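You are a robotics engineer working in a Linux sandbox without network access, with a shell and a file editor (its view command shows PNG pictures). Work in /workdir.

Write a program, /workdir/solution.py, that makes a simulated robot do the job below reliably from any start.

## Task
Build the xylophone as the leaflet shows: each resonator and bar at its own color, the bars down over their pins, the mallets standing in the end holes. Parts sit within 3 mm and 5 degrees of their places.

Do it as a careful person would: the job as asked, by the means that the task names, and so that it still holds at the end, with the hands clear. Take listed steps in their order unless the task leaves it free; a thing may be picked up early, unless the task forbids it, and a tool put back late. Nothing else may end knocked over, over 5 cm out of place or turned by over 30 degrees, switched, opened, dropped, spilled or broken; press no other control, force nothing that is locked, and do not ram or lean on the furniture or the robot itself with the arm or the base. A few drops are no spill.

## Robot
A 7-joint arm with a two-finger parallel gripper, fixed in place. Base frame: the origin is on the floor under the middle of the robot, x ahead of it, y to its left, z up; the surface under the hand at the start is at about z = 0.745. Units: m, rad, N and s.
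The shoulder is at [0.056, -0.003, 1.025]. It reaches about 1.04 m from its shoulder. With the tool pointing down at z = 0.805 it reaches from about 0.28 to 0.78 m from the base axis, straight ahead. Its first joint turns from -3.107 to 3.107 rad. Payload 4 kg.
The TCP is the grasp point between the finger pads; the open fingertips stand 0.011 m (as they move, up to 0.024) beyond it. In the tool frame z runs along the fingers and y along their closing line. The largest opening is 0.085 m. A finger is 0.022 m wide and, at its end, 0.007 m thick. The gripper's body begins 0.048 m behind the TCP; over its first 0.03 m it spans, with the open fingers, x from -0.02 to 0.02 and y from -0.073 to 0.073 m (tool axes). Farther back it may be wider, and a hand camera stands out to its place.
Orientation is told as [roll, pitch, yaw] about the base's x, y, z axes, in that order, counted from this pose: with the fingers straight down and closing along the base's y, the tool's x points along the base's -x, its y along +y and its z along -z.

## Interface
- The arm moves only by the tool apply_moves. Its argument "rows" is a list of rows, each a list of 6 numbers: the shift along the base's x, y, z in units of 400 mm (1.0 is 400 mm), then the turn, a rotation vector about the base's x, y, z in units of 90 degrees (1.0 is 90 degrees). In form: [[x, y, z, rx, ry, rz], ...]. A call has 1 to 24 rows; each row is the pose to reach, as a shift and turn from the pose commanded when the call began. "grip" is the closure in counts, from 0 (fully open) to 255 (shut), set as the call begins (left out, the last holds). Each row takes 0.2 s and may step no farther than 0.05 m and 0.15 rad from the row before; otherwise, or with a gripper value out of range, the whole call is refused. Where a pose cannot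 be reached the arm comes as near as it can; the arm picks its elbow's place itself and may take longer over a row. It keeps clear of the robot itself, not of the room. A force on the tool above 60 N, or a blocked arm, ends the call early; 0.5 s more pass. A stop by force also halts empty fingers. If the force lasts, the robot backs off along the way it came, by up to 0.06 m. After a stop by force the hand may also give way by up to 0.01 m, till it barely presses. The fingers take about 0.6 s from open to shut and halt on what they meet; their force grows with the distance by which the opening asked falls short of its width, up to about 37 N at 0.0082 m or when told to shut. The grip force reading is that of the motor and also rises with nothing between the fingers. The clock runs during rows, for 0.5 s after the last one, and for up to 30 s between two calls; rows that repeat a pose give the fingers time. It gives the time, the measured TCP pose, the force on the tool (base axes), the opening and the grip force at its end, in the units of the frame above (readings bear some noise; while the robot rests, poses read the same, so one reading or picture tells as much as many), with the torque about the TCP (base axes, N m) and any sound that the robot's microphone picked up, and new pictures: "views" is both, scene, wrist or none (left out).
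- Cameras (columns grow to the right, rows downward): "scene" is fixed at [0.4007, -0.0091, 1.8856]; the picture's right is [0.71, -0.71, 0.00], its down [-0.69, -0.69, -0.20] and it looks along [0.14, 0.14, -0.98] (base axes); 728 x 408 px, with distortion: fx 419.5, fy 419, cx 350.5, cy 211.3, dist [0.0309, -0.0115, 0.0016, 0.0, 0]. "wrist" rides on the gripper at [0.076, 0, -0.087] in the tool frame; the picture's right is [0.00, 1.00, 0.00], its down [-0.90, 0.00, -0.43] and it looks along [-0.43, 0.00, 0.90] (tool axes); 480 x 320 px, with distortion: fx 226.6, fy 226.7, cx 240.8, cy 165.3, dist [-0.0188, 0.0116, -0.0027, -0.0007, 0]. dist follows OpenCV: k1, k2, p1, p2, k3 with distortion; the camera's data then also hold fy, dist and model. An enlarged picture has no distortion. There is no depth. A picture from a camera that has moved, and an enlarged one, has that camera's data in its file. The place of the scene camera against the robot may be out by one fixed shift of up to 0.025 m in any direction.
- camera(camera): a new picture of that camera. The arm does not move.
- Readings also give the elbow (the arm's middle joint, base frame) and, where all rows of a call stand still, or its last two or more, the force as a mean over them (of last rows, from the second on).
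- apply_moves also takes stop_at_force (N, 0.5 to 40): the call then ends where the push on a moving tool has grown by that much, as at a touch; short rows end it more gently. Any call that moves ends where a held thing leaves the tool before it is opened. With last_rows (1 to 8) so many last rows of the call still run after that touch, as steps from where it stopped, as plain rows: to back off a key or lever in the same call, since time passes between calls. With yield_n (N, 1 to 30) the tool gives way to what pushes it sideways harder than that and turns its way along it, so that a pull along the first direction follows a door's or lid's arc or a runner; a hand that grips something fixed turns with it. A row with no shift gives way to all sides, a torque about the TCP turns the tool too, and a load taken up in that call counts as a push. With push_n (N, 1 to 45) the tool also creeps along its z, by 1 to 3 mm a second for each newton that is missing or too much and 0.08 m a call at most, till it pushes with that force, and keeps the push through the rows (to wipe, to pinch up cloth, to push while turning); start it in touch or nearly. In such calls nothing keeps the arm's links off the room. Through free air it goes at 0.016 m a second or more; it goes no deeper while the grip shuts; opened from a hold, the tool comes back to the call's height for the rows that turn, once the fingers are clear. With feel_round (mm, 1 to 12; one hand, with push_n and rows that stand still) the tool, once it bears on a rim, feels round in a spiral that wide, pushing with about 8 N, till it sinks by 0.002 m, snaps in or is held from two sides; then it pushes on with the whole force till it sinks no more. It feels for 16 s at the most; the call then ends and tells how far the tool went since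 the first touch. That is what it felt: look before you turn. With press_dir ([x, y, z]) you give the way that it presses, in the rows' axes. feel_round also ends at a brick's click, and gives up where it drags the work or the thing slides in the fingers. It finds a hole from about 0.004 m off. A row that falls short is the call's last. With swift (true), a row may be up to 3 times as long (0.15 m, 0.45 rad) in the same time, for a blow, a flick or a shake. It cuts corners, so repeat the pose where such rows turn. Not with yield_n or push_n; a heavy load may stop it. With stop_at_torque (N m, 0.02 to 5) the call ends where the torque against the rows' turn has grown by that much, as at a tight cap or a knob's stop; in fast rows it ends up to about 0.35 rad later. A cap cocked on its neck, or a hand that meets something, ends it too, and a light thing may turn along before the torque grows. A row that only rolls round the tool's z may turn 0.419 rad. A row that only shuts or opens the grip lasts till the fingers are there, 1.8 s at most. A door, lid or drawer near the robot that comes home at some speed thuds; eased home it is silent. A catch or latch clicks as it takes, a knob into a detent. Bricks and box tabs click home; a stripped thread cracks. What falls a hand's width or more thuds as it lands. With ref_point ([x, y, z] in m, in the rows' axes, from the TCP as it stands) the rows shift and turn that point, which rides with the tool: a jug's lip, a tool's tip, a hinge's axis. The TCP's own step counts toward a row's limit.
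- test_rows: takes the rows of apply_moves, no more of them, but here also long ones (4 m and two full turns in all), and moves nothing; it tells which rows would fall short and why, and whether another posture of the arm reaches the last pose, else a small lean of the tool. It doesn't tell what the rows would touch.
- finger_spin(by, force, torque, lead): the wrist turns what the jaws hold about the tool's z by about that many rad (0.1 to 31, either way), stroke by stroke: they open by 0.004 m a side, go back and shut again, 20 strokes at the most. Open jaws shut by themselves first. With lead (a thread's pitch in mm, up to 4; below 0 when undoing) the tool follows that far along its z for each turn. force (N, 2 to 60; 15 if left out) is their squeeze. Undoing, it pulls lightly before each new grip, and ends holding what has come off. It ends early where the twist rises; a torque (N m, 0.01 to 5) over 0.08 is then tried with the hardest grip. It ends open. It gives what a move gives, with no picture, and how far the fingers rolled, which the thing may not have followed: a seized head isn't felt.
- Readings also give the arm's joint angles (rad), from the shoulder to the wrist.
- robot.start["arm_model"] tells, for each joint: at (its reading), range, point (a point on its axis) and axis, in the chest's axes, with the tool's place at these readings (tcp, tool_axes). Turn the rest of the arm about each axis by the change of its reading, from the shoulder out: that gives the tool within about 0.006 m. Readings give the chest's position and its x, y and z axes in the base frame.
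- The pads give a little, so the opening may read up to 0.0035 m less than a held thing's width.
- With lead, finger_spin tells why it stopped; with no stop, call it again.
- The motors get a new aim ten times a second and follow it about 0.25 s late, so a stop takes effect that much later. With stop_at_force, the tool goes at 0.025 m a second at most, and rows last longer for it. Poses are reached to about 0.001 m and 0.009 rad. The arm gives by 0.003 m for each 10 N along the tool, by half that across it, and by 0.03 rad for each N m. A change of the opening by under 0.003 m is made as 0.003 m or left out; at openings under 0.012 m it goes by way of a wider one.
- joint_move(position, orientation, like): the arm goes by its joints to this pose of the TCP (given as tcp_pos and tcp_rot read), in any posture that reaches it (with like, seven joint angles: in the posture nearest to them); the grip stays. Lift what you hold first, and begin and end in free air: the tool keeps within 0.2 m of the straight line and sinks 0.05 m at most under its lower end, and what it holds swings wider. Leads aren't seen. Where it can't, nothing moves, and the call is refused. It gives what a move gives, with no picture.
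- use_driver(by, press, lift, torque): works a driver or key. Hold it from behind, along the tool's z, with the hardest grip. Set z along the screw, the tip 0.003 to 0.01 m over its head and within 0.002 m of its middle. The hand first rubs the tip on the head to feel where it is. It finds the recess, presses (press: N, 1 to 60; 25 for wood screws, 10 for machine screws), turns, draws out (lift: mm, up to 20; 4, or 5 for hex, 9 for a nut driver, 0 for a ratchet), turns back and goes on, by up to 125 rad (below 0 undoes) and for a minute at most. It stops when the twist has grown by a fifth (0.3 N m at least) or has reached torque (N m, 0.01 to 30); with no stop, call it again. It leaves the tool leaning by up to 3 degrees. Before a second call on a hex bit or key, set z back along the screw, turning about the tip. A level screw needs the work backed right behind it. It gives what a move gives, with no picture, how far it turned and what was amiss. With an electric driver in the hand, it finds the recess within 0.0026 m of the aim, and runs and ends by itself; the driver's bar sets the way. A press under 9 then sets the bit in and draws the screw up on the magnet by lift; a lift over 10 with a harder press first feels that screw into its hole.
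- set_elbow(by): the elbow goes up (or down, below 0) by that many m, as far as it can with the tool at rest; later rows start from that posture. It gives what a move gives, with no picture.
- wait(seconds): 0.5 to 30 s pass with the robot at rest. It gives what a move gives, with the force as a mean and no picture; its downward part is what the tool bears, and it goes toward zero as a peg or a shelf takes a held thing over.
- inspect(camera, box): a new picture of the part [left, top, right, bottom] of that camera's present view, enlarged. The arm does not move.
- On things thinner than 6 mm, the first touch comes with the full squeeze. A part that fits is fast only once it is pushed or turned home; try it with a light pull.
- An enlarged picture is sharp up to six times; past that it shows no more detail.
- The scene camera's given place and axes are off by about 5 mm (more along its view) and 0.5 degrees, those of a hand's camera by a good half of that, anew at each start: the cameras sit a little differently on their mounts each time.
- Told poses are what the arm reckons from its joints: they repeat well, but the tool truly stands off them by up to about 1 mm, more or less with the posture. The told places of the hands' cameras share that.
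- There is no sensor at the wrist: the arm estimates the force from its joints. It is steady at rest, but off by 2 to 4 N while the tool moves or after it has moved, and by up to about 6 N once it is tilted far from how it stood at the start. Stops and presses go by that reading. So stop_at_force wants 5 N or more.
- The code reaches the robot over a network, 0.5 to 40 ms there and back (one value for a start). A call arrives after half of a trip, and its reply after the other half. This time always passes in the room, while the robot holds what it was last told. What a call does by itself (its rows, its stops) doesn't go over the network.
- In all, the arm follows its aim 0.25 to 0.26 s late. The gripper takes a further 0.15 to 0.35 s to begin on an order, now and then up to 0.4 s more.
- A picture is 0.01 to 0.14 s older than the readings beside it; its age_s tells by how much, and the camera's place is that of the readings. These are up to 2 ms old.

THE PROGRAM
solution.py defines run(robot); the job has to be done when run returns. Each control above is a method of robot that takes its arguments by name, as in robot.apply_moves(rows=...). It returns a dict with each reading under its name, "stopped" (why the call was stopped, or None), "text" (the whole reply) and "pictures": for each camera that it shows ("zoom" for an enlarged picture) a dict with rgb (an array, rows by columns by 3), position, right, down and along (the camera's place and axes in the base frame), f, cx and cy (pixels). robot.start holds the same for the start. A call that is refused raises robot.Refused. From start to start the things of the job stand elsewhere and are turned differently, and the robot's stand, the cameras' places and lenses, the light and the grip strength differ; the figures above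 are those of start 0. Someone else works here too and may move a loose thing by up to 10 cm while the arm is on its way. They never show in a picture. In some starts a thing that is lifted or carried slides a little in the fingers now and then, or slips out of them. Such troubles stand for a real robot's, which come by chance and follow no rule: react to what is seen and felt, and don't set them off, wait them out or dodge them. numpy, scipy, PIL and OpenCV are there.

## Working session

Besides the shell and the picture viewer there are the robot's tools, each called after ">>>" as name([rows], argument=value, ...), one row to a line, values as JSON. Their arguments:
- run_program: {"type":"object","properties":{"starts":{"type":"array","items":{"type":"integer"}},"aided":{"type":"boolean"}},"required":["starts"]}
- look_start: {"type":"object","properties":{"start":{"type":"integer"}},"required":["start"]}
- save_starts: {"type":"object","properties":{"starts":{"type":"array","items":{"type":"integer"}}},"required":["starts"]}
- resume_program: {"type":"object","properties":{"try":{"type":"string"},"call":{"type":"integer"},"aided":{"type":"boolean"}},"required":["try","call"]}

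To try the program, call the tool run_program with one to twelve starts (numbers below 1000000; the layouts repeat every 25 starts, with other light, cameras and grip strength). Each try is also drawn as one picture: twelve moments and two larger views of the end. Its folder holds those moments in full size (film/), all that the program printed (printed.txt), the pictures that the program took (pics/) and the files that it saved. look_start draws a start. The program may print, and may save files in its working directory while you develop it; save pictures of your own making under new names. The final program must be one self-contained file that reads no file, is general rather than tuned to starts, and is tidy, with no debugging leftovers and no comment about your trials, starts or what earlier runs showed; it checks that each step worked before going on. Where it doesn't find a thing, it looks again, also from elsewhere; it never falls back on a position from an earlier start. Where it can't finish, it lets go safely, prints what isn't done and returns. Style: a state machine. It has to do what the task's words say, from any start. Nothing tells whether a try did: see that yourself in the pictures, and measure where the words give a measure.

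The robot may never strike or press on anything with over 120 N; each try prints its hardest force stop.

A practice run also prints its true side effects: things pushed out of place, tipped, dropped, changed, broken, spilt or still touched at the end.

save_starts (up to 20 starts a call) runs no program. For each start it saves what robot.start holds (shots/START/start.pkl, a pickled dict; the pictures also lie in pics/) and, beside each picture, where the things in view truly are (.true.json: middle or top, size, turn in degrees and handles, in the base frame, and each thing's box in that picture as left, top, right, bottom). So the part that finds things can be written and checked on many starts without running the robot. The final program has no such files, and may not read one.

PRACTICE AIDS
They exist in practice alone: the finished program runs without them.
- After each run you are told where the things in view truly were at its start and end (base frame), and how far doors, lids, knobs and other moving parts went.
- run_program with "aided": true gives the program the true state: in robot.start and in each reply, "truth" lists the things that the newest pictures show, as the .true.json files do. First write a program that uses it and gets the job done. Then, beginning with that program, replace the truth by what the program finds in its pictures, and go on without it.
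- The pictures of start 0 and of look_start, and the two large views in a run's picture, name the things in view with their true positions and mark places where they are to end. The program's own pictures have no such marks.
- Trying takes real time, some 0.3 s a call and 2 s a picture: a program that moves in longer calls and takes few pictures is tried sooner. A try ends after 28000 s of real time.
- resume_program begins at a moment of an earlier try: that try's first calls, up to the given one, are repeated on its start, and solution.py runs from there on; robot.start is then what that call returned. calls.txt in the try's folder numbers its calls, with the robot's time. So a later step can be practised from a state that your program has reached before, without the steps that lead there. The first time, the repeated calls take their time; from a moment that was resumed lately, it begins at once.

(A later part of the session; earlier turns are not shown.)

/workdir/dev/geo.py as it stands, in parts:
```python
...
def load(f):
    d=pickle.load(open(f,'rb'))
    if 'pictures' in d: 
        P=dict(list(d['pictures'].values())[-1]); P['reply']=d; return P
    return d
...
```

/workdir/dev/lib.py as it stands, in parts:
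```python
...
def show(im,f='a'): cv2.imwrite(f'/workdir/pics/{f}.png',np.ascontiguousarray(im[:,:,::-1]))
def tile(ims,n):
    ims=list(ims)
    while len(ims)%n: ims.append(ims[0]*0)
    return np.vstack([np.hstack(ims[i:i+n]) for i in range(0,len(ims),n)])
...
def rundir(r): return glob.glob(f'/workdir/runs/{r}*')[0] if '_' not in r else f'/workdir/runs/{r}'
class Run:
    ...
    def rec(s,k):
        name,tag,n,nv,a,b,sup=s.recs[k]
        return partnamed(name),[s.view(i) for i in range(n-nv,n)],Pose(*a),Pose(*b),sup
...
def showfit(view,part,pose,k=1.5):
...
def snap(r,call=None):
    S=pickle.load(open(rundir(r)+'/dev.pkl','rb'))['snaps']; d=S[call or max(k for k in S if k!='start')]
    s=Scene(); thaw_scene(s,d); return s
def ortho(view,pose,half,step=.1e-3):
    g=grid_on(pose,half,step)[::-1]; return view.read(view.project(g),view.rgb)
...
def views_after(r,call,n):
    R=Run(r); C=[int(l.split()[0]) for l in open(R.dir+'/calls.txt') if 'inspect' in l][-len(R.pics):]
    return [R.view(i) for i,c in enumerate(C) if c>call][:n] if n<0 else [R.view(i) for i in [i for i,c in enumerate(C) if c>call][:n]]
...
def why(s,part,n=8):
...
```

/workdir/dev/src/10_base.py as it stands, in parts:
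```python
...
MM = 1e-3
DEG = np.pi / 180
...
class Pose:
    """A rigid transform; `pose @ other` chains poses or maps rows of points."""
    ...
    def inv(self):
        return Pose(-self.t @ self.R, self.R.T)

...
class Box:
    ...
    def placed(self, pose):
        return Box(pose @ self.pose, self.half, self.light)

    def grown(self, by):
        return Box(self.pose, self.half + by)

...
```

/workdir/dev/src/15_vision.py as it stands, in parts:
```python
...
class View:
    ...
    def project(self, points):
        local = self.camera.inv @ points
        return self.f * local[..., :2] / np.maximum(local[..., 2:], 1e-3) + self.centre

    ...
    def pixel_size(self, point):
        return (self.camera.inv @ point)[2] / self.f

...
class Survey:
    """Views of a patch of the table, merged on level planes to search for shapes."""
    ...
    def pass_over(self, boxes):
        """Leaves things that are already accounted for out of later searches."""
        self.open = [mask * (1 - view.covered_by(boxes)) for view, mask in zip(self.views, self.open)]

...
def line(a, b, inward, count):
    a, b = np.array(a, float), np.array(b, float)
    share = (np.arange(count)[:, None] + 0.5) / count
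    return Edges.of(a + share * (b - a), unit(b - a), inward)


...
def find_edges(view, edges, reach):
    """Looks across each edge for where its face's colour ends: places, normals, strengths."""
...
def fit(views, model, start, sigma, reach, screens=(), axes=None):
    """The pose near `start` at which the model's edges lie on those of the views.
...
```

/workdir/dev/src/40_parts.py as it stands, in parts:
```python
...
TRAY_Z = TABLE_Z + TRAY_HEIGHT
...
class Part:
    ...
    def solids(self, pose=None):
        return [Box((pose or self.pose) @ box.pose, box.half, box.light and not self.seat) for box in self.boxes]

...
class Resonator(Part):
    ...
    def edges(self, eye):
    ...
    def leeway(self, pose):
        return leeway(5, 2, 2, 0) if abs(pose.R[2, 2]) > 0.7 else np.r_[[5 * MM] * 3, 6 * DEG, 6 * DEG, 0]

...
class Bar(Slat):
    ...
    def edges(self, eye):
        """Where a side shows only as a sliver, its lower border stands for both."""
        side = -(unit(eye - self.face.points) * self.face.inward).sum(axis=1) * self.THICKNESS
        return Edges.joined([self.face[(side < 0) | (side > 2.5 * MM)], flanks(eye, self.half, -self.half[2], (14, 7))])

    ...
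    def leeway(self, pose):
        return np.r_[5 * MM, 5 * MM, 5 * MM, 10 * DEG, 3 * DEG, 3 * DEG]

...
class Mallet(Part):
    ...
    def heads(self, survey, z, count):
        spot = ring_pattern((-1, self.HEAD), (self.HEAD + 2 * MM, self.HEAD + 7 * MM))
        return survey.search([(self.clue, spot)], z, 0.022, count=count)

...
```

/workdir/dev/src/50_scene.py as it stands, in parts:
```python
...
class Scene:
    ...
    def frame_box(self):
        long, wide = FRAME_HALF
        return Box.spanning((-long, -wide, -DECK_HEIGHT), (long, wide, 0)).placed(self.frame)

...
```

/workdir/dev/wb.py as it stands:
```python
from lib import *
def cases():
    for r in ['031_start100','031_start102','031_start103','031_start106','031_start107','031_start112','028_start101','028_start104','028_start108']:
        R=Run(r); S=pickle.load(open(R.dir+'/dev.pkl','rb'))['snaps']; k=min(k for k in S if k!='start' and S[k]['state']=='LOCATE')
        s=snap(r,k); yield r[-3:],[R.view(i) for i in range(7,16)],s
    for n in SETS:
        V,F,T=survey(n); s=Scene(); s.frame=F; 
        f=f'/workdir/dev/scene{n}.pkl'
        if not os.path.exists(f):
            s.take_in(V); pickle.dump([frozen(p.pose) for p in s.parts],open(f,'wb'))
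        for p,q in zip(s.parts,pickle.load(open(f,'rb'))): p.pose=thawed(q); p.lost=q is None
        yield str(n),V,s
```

View /workdir/pics/a.png

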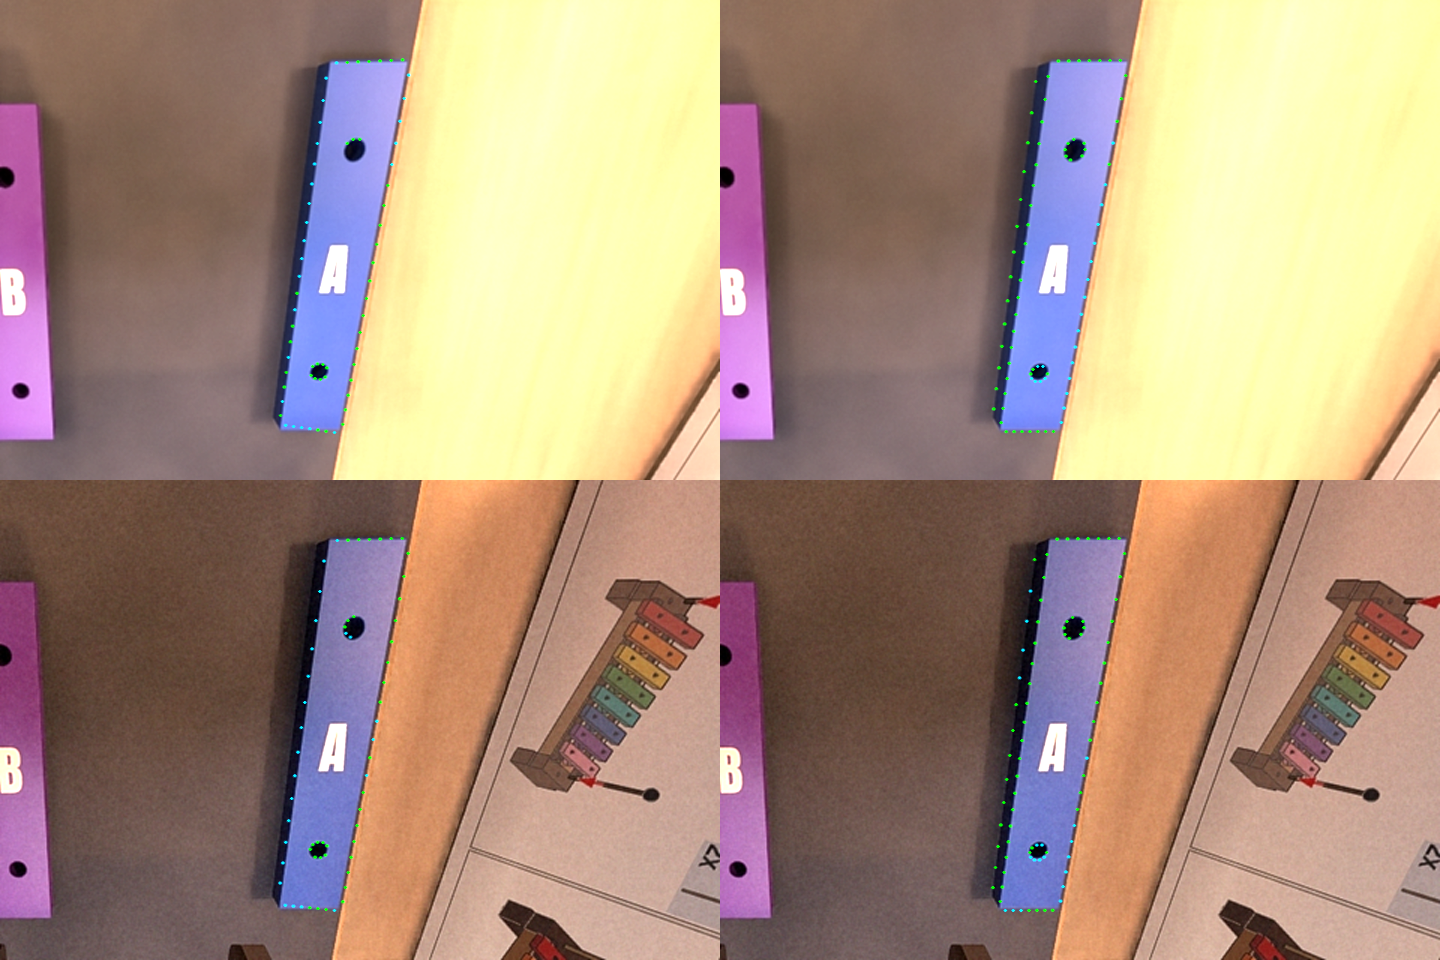

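```bash
cd /workdir/dev && Q=1 python3 - <<'EOF'
from lib import *
rows=[]
for r in ('033_start136','033_start146','033_start148'):
    R=Run(r); ims=[]
    for nm in ('red bar','green bar','teal bar','blue bar','purple bar','pink bar'):
        ks=[k for k,x in enumerate(R.recs) if x[0]==nm and x[1]=='rest' and x[3]==2]
        k=ks[-1]+1
        p,V,a,b,sup=R.rec(k); v=V[-1]
        im=ortho(v,b@Pose(-p.tip),(.095,.02),.25e-3)
        im=np.ascontiguousarray(im)
        h,w=im.shape[:2]; L=p.half[0]/.25e-3
        for x in(-L,L): cv2.line(im,(int(w/2+x),0),(int(w/2+x),20),(255,255,255),1)
        for x in(-170,170): cv2.drawMarker(im,(int(w/2+x),h//2),(255,255,255),0,8)
        for y in(-52,52): cv2.line(im,(0,h//2+y),(w,h//2+y),(255,255,255),1)
        cv2.putText(im,'%.2f'%sup,(5,18),0,.6,(255,255,255),2)
        ims.append(im)
    rows.append(np.vstack(ims))
show(np.hstack(rows[:2]))
EOF
```

```text
(no output)
```

View /workdir/pics/a.png

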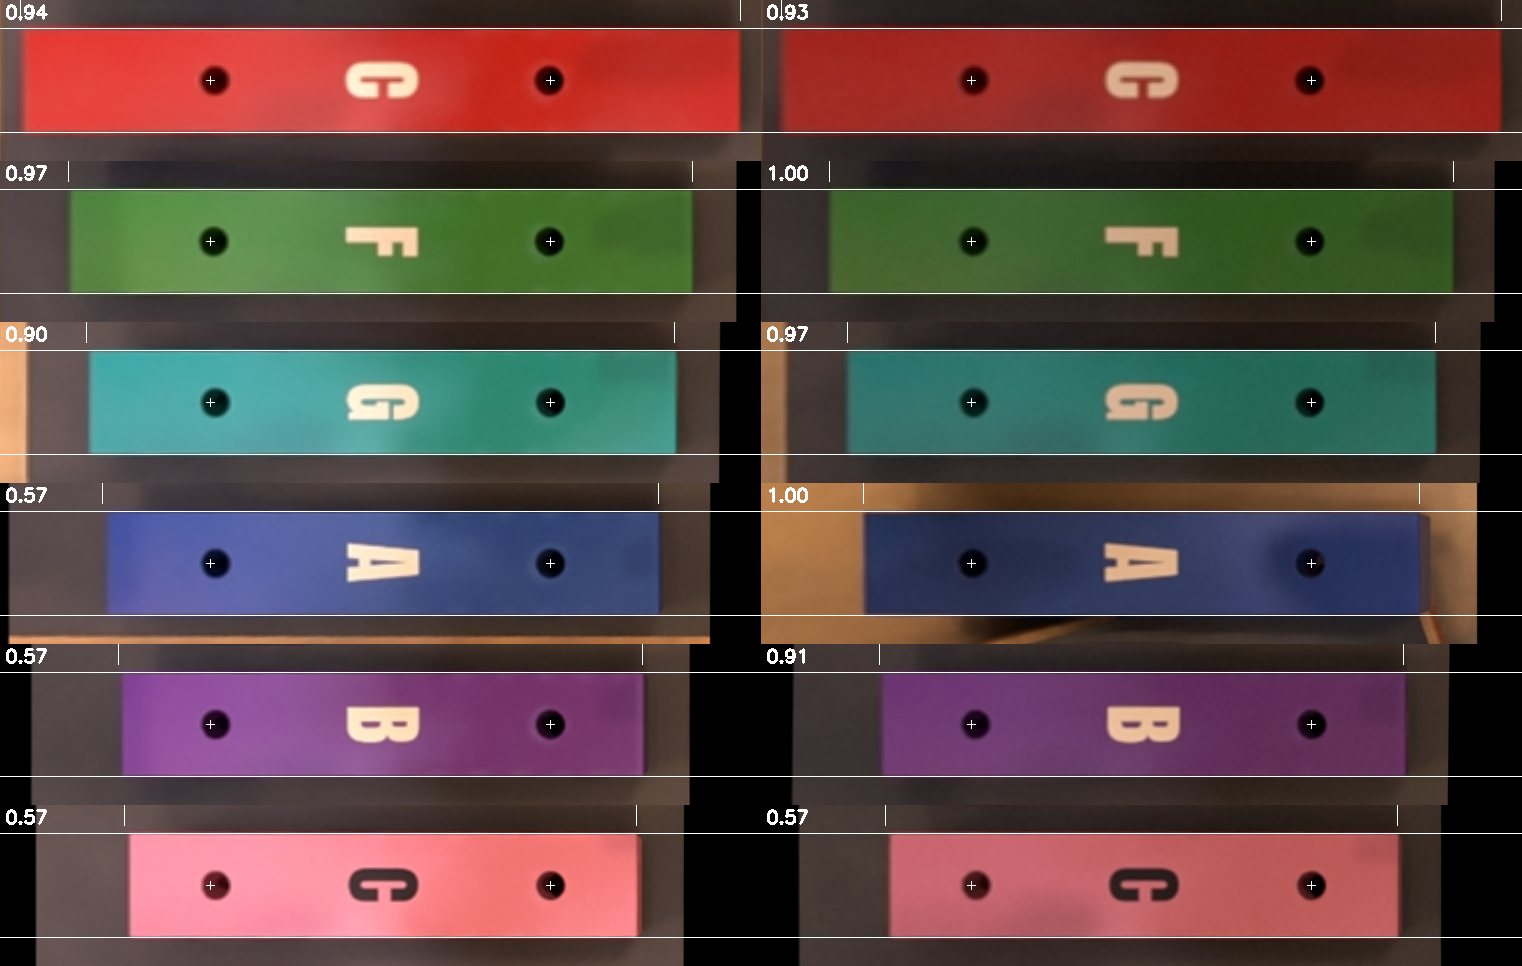

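```bash
cd /workdir/dev && Q=1 python3 - <<'EOF'
from lib import *
R=Run('033_start136')
k=[k for k,x in enumerate(R.recs) if x[0]=='blue bar'][0]
p,V,a,b,sup=R.rec(k); v=V[-1]
print(1e-3/v.pixel_size(b.t))
for pose in (b,fit([v],p.edges,a,p.leeway(a),3*MM).pose):
    E=p.edges(pose.inv@v.camera.t); e=E.placed(pose); w=max(1e-3/v.pixel_size(pose.t),2)
    at,n,st=find_edges(v,e,w); miss=((v.project(e.points)-at)*n).sum(1)
    for f in np.unique(E.face):
        m=E.face==f; print(f,m.sum(),'miss',np.round(miss[m],1).tolist(),'st',np.round(st[m],1).tolist())
EOF
```

```text
1.673852540437691
0 65 miss [0.1, 0.0, 0.1, 0.0, -0.0, 0.0, 0.1, 0.1, 0.1, 0.1, 0.0, 0.1, 0.1, 0.0, 0.0, 1.8, 1.8, 2.0, 2.1, 1.8, 1.6, 0.7, -0.2, -1.0, -1.9, 2.2, 2.3, 0.9, 1.0, 1.0, 0.9, 1.0, 1.0, 1.0, 1.1, 1.0, 1.0, 1.0, 1.0, 1.1, 1.1, 1.1, 1.1, 1.1, 1.1, 1.2, 1.1, 0.2, 0.1, -0.2, -0.5, -0.7, -1.0, -1.3, -0.3, -0.5, 0.1, 0.1, -0.6, -0.9, -0.1, 0.1, -0.4, -0.4, -0.5] st [1.0, 1.0, 1.0, 1.0, 1.0, 1.0, 1.0, 1.0, 1.0, 1.0, 1.0, 1.0, 1.0, 1.0, 1.0, 1.0, 1.0, 1.0, 1.0, 1.0, 1.0, 1.0, 1.0, 1.0, 1.0, 0.0, 0.0, 1.0, 1.0, 1.0, 1.0, 1.0, 1.0, 1.0, 1.0, 1.0, 1.0, 1.0, 1.0, 1.0, 1.0, 1.0, 1.0, 1.0, 1.0, 1.0, 1.0, 1.0, 1.0, 1.0, 1.0, 1.0, 1.0, 1.0, 1.0, 1.0, 1.0, 1.0, 1.0, 1.0, 1.0, 1.0, 1.0, 1.0, 1.0]
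0 71 miss [-1.4, -1.4, -1.4, -1.4, -1.5, -1.5, -1.4, -1.5, -1.4, -1.5, -1.6, -1.6, -1.6, -1.8, -1.8, -0.2, -1.8, 0.1, 0.1, -0.1, 0.1, 0.1, -0.1, -0.1, -0.1, -0.1, -0.2, -0.1, -0.1, -0.0, -0.0, -0.1, -0.0, -0.0, 0.0, -0.0, -0.0, -0.0, -0.0, 0.0, 0.0, -0.0, 0.0, -0.0, 0.0, 0.1, 0.0, -0.1, 0.0, -0.0, -0.0, -0.1, -0.1, -0.1, -0.8, -0.6, -0.2, 0.5, 0.4, 0.2, -0.2, -0.6, -0.7, 0.4, 0.0, -0.3, -0.5, -0.2, 0.1, 0.5, 0.8] st [1.0, 1.0, 1.0, 1.0, 1.0, 1.0, 1.0, 1.0, 1.0, 1.0, 1.0, 1.0, 1.0, 1.0, 1.0, 1.0, 1.0, 1.0, 1.0, 1.0, 1.0, 1.0, 1.0, 1.0, 1.0, 1.0, 1.0, 1.0, 1.0, 1.0, 1.0, 1.0, 1.0, 1.0, 1.0, 1.0, 1.0, 1.0, 1.0, 1.0, 1.0, 1.0, 1.0, 1.0, 1.0, 1.0, 1.0, 1.0, 1.0, 1.0, 1.0, 1.0, 1.0, 1.0, 1.0, 1.0, 1.0, 1.0, 1.0, 1.0, 1.0, 1.0, 1.0, 1.0, 1.0, 1.0, 1.0, 1.0, 1.0, 1.0, 1.0]
1 14 miss [0.0, 0.1, 0.1, 0.0, 0.0, -0.0, 0.0, -0.1, -0.0, 0.0, -0.1, 0.0, -0.0, -0.1] st [1.0, 1.0, 1.0, 1.0, 1.0, 1.0, 1.0, 1.0, 1.0, 1.0, 1.0, 1.0, 1.0, 1.0]
```

```bash
cd /workdir/dev && grep -n 'blue bar' ../runs/031_start100/log.txt | head -8; Q=1 python3 - <<'EOF'
from lib import *
r='031_start100'
S=pickle.load(open(rundir(r)+'/dev.pkl','rb'))['snaps']
R=Run(r)
ks=[k for k,x in enumerate(R.recs) if x[0]=='blue bar']
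p,V,a,b,sup=R.rec(ks[0])
print(b.t,b.R,b.yaw/DEG)
W=views_after(r,15,9)
show(tile([showfit(V[0],p,b,1),W[2].rgb,W[0].rgb,W[3].rgb],2))
s=snap(r); print([ (t.pose.t,t.pose.yaw/DEG) for t in s.trays]); q=s.parts[15]; q.pose=b; why(s,q,6)
EOF
```

```text
11:  search blue bar 0.96 235 0.96 <733.5 447.3 757.3 y-83.7 t20.8>Traceback (most recent call last):
  File "<stdin>", line 6, in <module>
IndexError: list index out of range
```

View /workdir/pics/a.png

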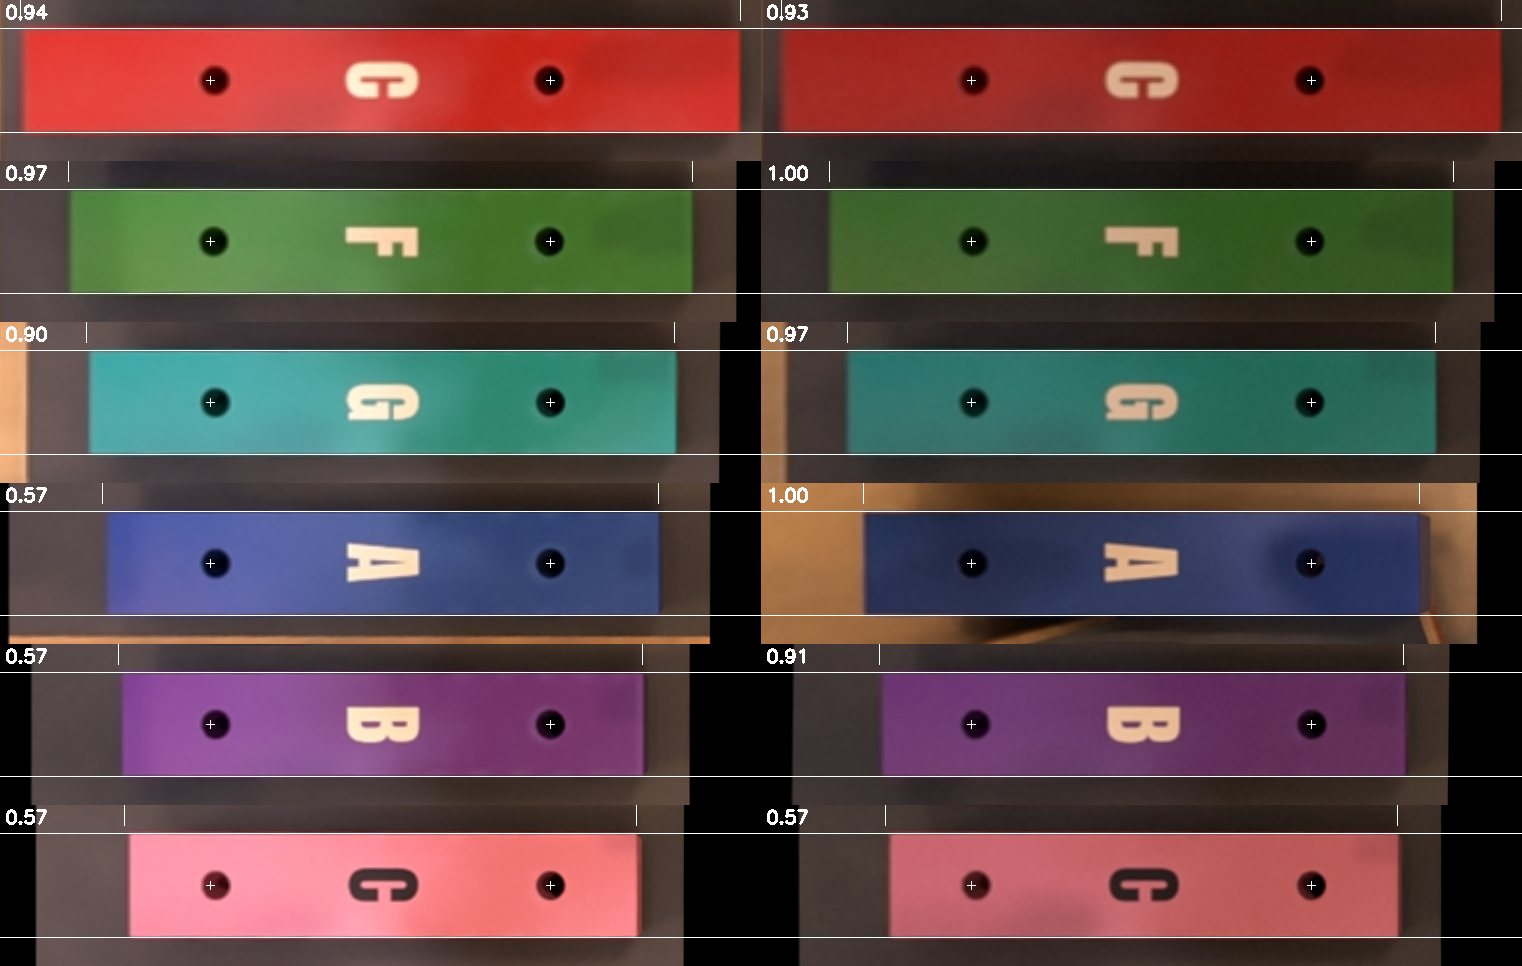

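```bash
cd /workdir/dev && Q=1 python3 - <<'EOF'
from lib import *
r='031_start100'
W=views_after(r,15,9)
s=snap(r); print([ (t.pose.t,t.pose.yaw/DEG) for t in s.trays]); q=s.parts[15]; b=q.pose; print(b.t,b.R); why(s,q,6)
show(tile([showfit(W[i],q,b,1.5) for i in (2,0)],2))
EOF
```

```text
[(array([0.56, 0.39, 0.75]), np.float64(-1.3008848775074473)), (array([ 0.55, -0.29,  0.74]), np.float64(0.07149049469270598))]
[0.73 0.45 0.76] [[ 0.12  0.93  0.35]
 [-0.99  0.13 -0.01]
 [-0.05 -0.35  0.94]]
   -6.2 tray reach True True grip 815 cost 16.7 lean 34 tw -93
   -6.2 tray reach True True grip 831 cost 16.7 lean 34 tw 87
   -7.4 tray reach True True grip 367 cost 15.2 lean 34 tw -90
   -7.4 tray reach True True grip 383 cost 15.2 lean 34 tw 90
   -7.4 tray reach True True grip 895 cost 21.7 lean 49 tw 106
   -7.6 tray reach True True grip 79 cost 10.5 lean 20 tw -106
```

View /workdir/pics/a.png

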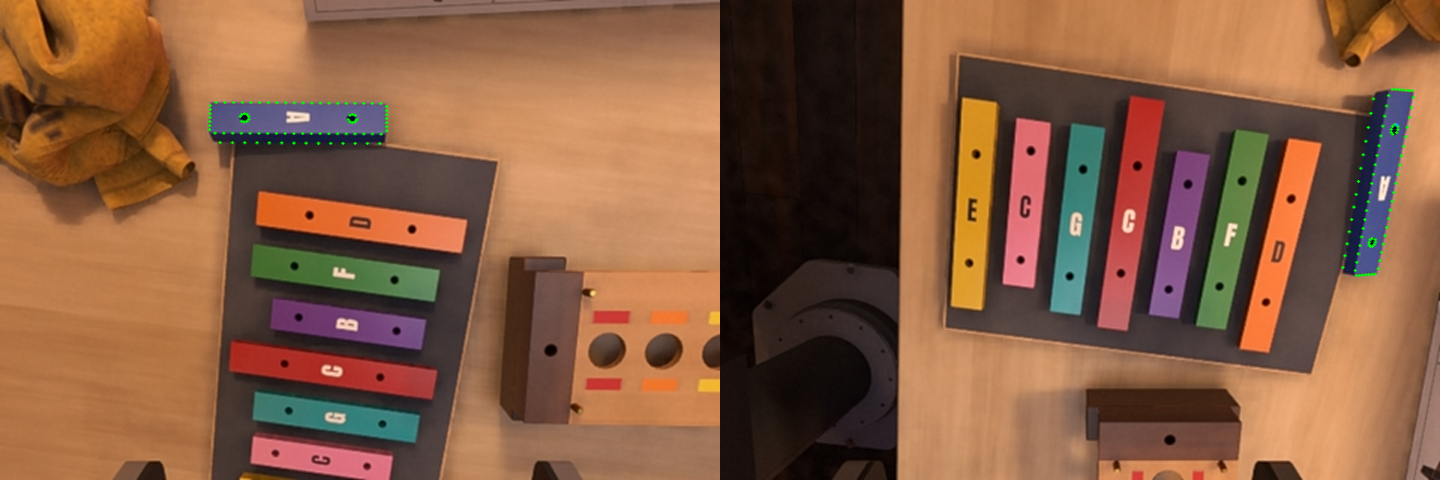

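```bash
cd /workdir/dev && cp -r src src_033 && cat sv.py && cat cover.py && cat res.sh && cat src/05_dev.py && Q=1 python3 - <<'EOF'
from lib import *
r='033_start141'
W=views_after(r,15,9); s=snap(r,35)
m=[p for p in s.parts if p.name=='mallet']
sv=Survey(W,s.frame@Pose((0,.02,0)),(.62,.4),[s.frame_box()])
sv.pass_over([b.grown(3*MM) for p in s.parts if not p.lost and not isinstance(p,Resonator) for b in p.solids()])
for g in m[1].heads(sv,TRAY_Z+.18,8): print(g.t)
true=Pose((.625,-.2574,.935))
f=fit(W,m[1].edges,true,m[1].leeway(true),4*MM,[s.frame_box()]); print(f.support,f.count)
show(tile([showfit(W[i],m[1],true,1) for i in (5,6,7,8)],2))
EOF
```

```text
from wb import *
import itertools
lo,hi=map(int,sys.argv[1:3])
for name,V,ref in itertools.islice(cases(),lo,hi):
    s=Scene(); s.frame=ref.frame; t=time.time(); s.take_in(V); bad=[]
    for p in s.parts:
        Q=[q for q in ref.parts if q.name==p.name and q.pose]
        d=min([np.linalg.norm(p.pose.t-q.pose.t) for q in Q],default=9) if p.pose else -1
        if d<0 or d>.003: bad.append((p.name,round(d*1e3,1)))
    print(name,'%.0fs'%(time.time()-t),bad,len(s.trays),len(s.fixtures),(s.bare[:,2]>.045).sum(),flush=True)
from lib import *
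kind=sys.argv[1]; rng=np.random.default_rng(1); ok=tot=0; T=0; fails=[]
for r in ['032_start132','032_start131','032_start120','032_start117','032_start118','028_start101','028_start108','031_start112']:
    S=pickle.load(open(rundir(r)+'/dev.pkl','rb'))['snaps']
    ks=[k for k in S if k!='start' and S[k]['state']=='LOCATE' and kind in Scene().parts[S[k]['part']].name]
    for k in rng.choice(ks,int(sys.argv[2])) if ks else []:
        s=snap(r,k); part=s.parts[S[k]['part']]; obst=s.obstacles(part)
        for _ in range(200):
            a=rng.uniform(); xy=(part.pose.t*(1-a)+a*(s.frame@part.places()[0]).t)[:2]+rng.normal(0,.05,2)
            z=TRAY_Z if any(b.distance(np.r_[xy,.75])<0 for b in s.trays) else TABLE_Z
            p=flat([*xy,z],rng.uniform(0,6.28))@part.rests[1 if kind=='reson' else 0]
            body=np.concatenate([b.surface(.01) for b in part.solids(p)])
            if clearance(body+3e-3*EZ,obst[1:])>.002 and s.bare[cKDTree(s.bare[:,:2]).query(xy)[1],2]+(z>.75)>0: break
        else: continue
        part.pose=part.settled(p,[]); t0=time.time(); t=plan_transfer(s,part); T=max(T,time.time()-t0); tot+=1; ok+=t is not None
        if t is None:
            take=any(effort(t,g,g.opening,HOVER,obst)<np.inf for g in part.grips() for sp in part.spins for t in [part.pose@sp@g.pose] if gripping(t))
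            fails.append((r[-3:],part.name[:4],(s.frame.inv@p).t[:2].round(2).tolist(),round(clearance(body,[o for o in obst[1:] if o.bounds[1][2]>.76])*1e3),take))
print(kind,ok,'of',tot,'slowest %.1f'%T); print(*fails,sep='\n')
#!/bin/bash
# res.sh RUN CALL [extra]
d=$(ls -d /workdir/runs/$1*); echo "RESUME=('$d/dev.pkl',$2)" > /tmp/resume.py; shift; shift
cd /workdir/dev; python3 build.py /tmp/resume.py "$@"; echo $d
import pickle, time  #D
PICS, RECS = [], []  #D
LOGF = None  #D
def log(*items):  #D
    def text(x):  #D
        if isinstance(x, Pose): return "<%.1f %.1f %.1f y%.1f t%.1f>" % (*x.t * 1e3, x.yaw / DEG, x.tilt / DEG)  #D
        if isinstance(x, tuple): return " ".join(map(text, x))  #D
        if isinstance(x, (float, np.floating)): return "%.2f" % x  #D
        if isinstance(x, np.ndarray): return str(x.round(1).tolist())  #D
        return str(x)  #D
    print(text(items), file=LOGF, flush=True)  #D
SNAPS, RESUME = {}, None  #D
class Counted:  #D
    calls = 0  #D
    def __init__(self, robot):  #D
        self.inner, self.Refused, self.start = robot, robot.Refused, robot.start  #D
        if RESUME: self.start = pickle.load(open(RESUME[0], "rb"))["snaps"]["start"]  #D
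        SNAPS["start"] = {k: self.start[k] for k in ("pictures", "arm_model", "tcp_pos", "tcp_rot", "finger_gap", "time_s")}  #D
    def __getattr__(self, name):  #D
        def call(**k):  #D
            Counted.calls += 1  #D
            return getattr(self.inner, name)(**k)  #D
        return call  #D
def frozen(x):  #D
    if isinstance(x, Pose): return ("Pose", x.t.copy(), x.R.copy())  #D
    if isinstance(x, Box): return ("Box", frozen(x.pose), x.half)  #D
    if isinstance(x, list): return [frozen(i) for i in x]  #D
    return x  #D
def thawed(x):  #D
    if isinstance(x, tuple) and x and isinstance(x[0], str): return Pose(*x[1:]) if x[0] == "Pose" else Box(thawed(x[1]), x[2])  #D
    if isinstance(x, list): return [thawed(i) for i in x]  #D
    return x  #D
def snapshot(b, state):  #D
    if state.name in ("CHOOSE", "LOCATE", "REVIEW", "SEARCH", "SURVEY") and not b.held:  #D
        s = b.scene  #D
        SNAPS[Counted.calls] = dict(state=state.name, part=b.part and s.parts.index(b.part), mount=frozen(b.arm.mount), aim=frozen(b.arm.aim),  #D
            reading={k: v for k, v in b.arm.reading.items() if k != "pictures"}, frame=frozen(s.frame), fixtures=frozen(s.trays + s.fixtures), bare=s.bare,  #D
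            parts=[(frozen(p.pose), frozen(p.seat), p.lost) for p in s.parts])  #D
def thaw_scene(s, d):  #D
    s.frame, s.fixtures, s.bare = thawed(d["frame"]), thawed(d["fixtures"]), d["bare"]  #D
    s.trays, s.fixtures = s.fixtures[:2], s.fixtures[2:]  #D
    for p, (pose, seat, *more) in zip(s.parts, d["parts"]): p.pose, p.seat = thawed(pose), thawed(seat); p.lost = more[0] if more else pose is None  #D
def resumed(b):  #D
    if RESUME:  #D
        d = pickle.load(open(RESUME[0], "rb"))["snaps"][RESUME[1]]  #D
        Counted.calls = RESUME[1]  #D
        thaw_scene(b.scene, d)  #D
        b.arm.mount, b.arm.aim, b.arm.reading, b.surveys = thawed(d["mount"]), thawed(d["aim"]), d["reading"], 1  #D
        b.part = None if d["part"] is None else b.scene.parts[d["part"]]  #D
        return State[d["state"]]  #D
[ 0.39 -0.4   0.94]
[ 0.36 -0.47  0.94]
[ 0.36 -0.51  0.94]
[ 0.36 -0.07  0.94]
[ 0.36 -0.02  0.94]
[0.36 0.05 0.94]
[ 0.36 -0.    0.94]
[ 0.63 -0.26  0.94]
0.6802648 202
```

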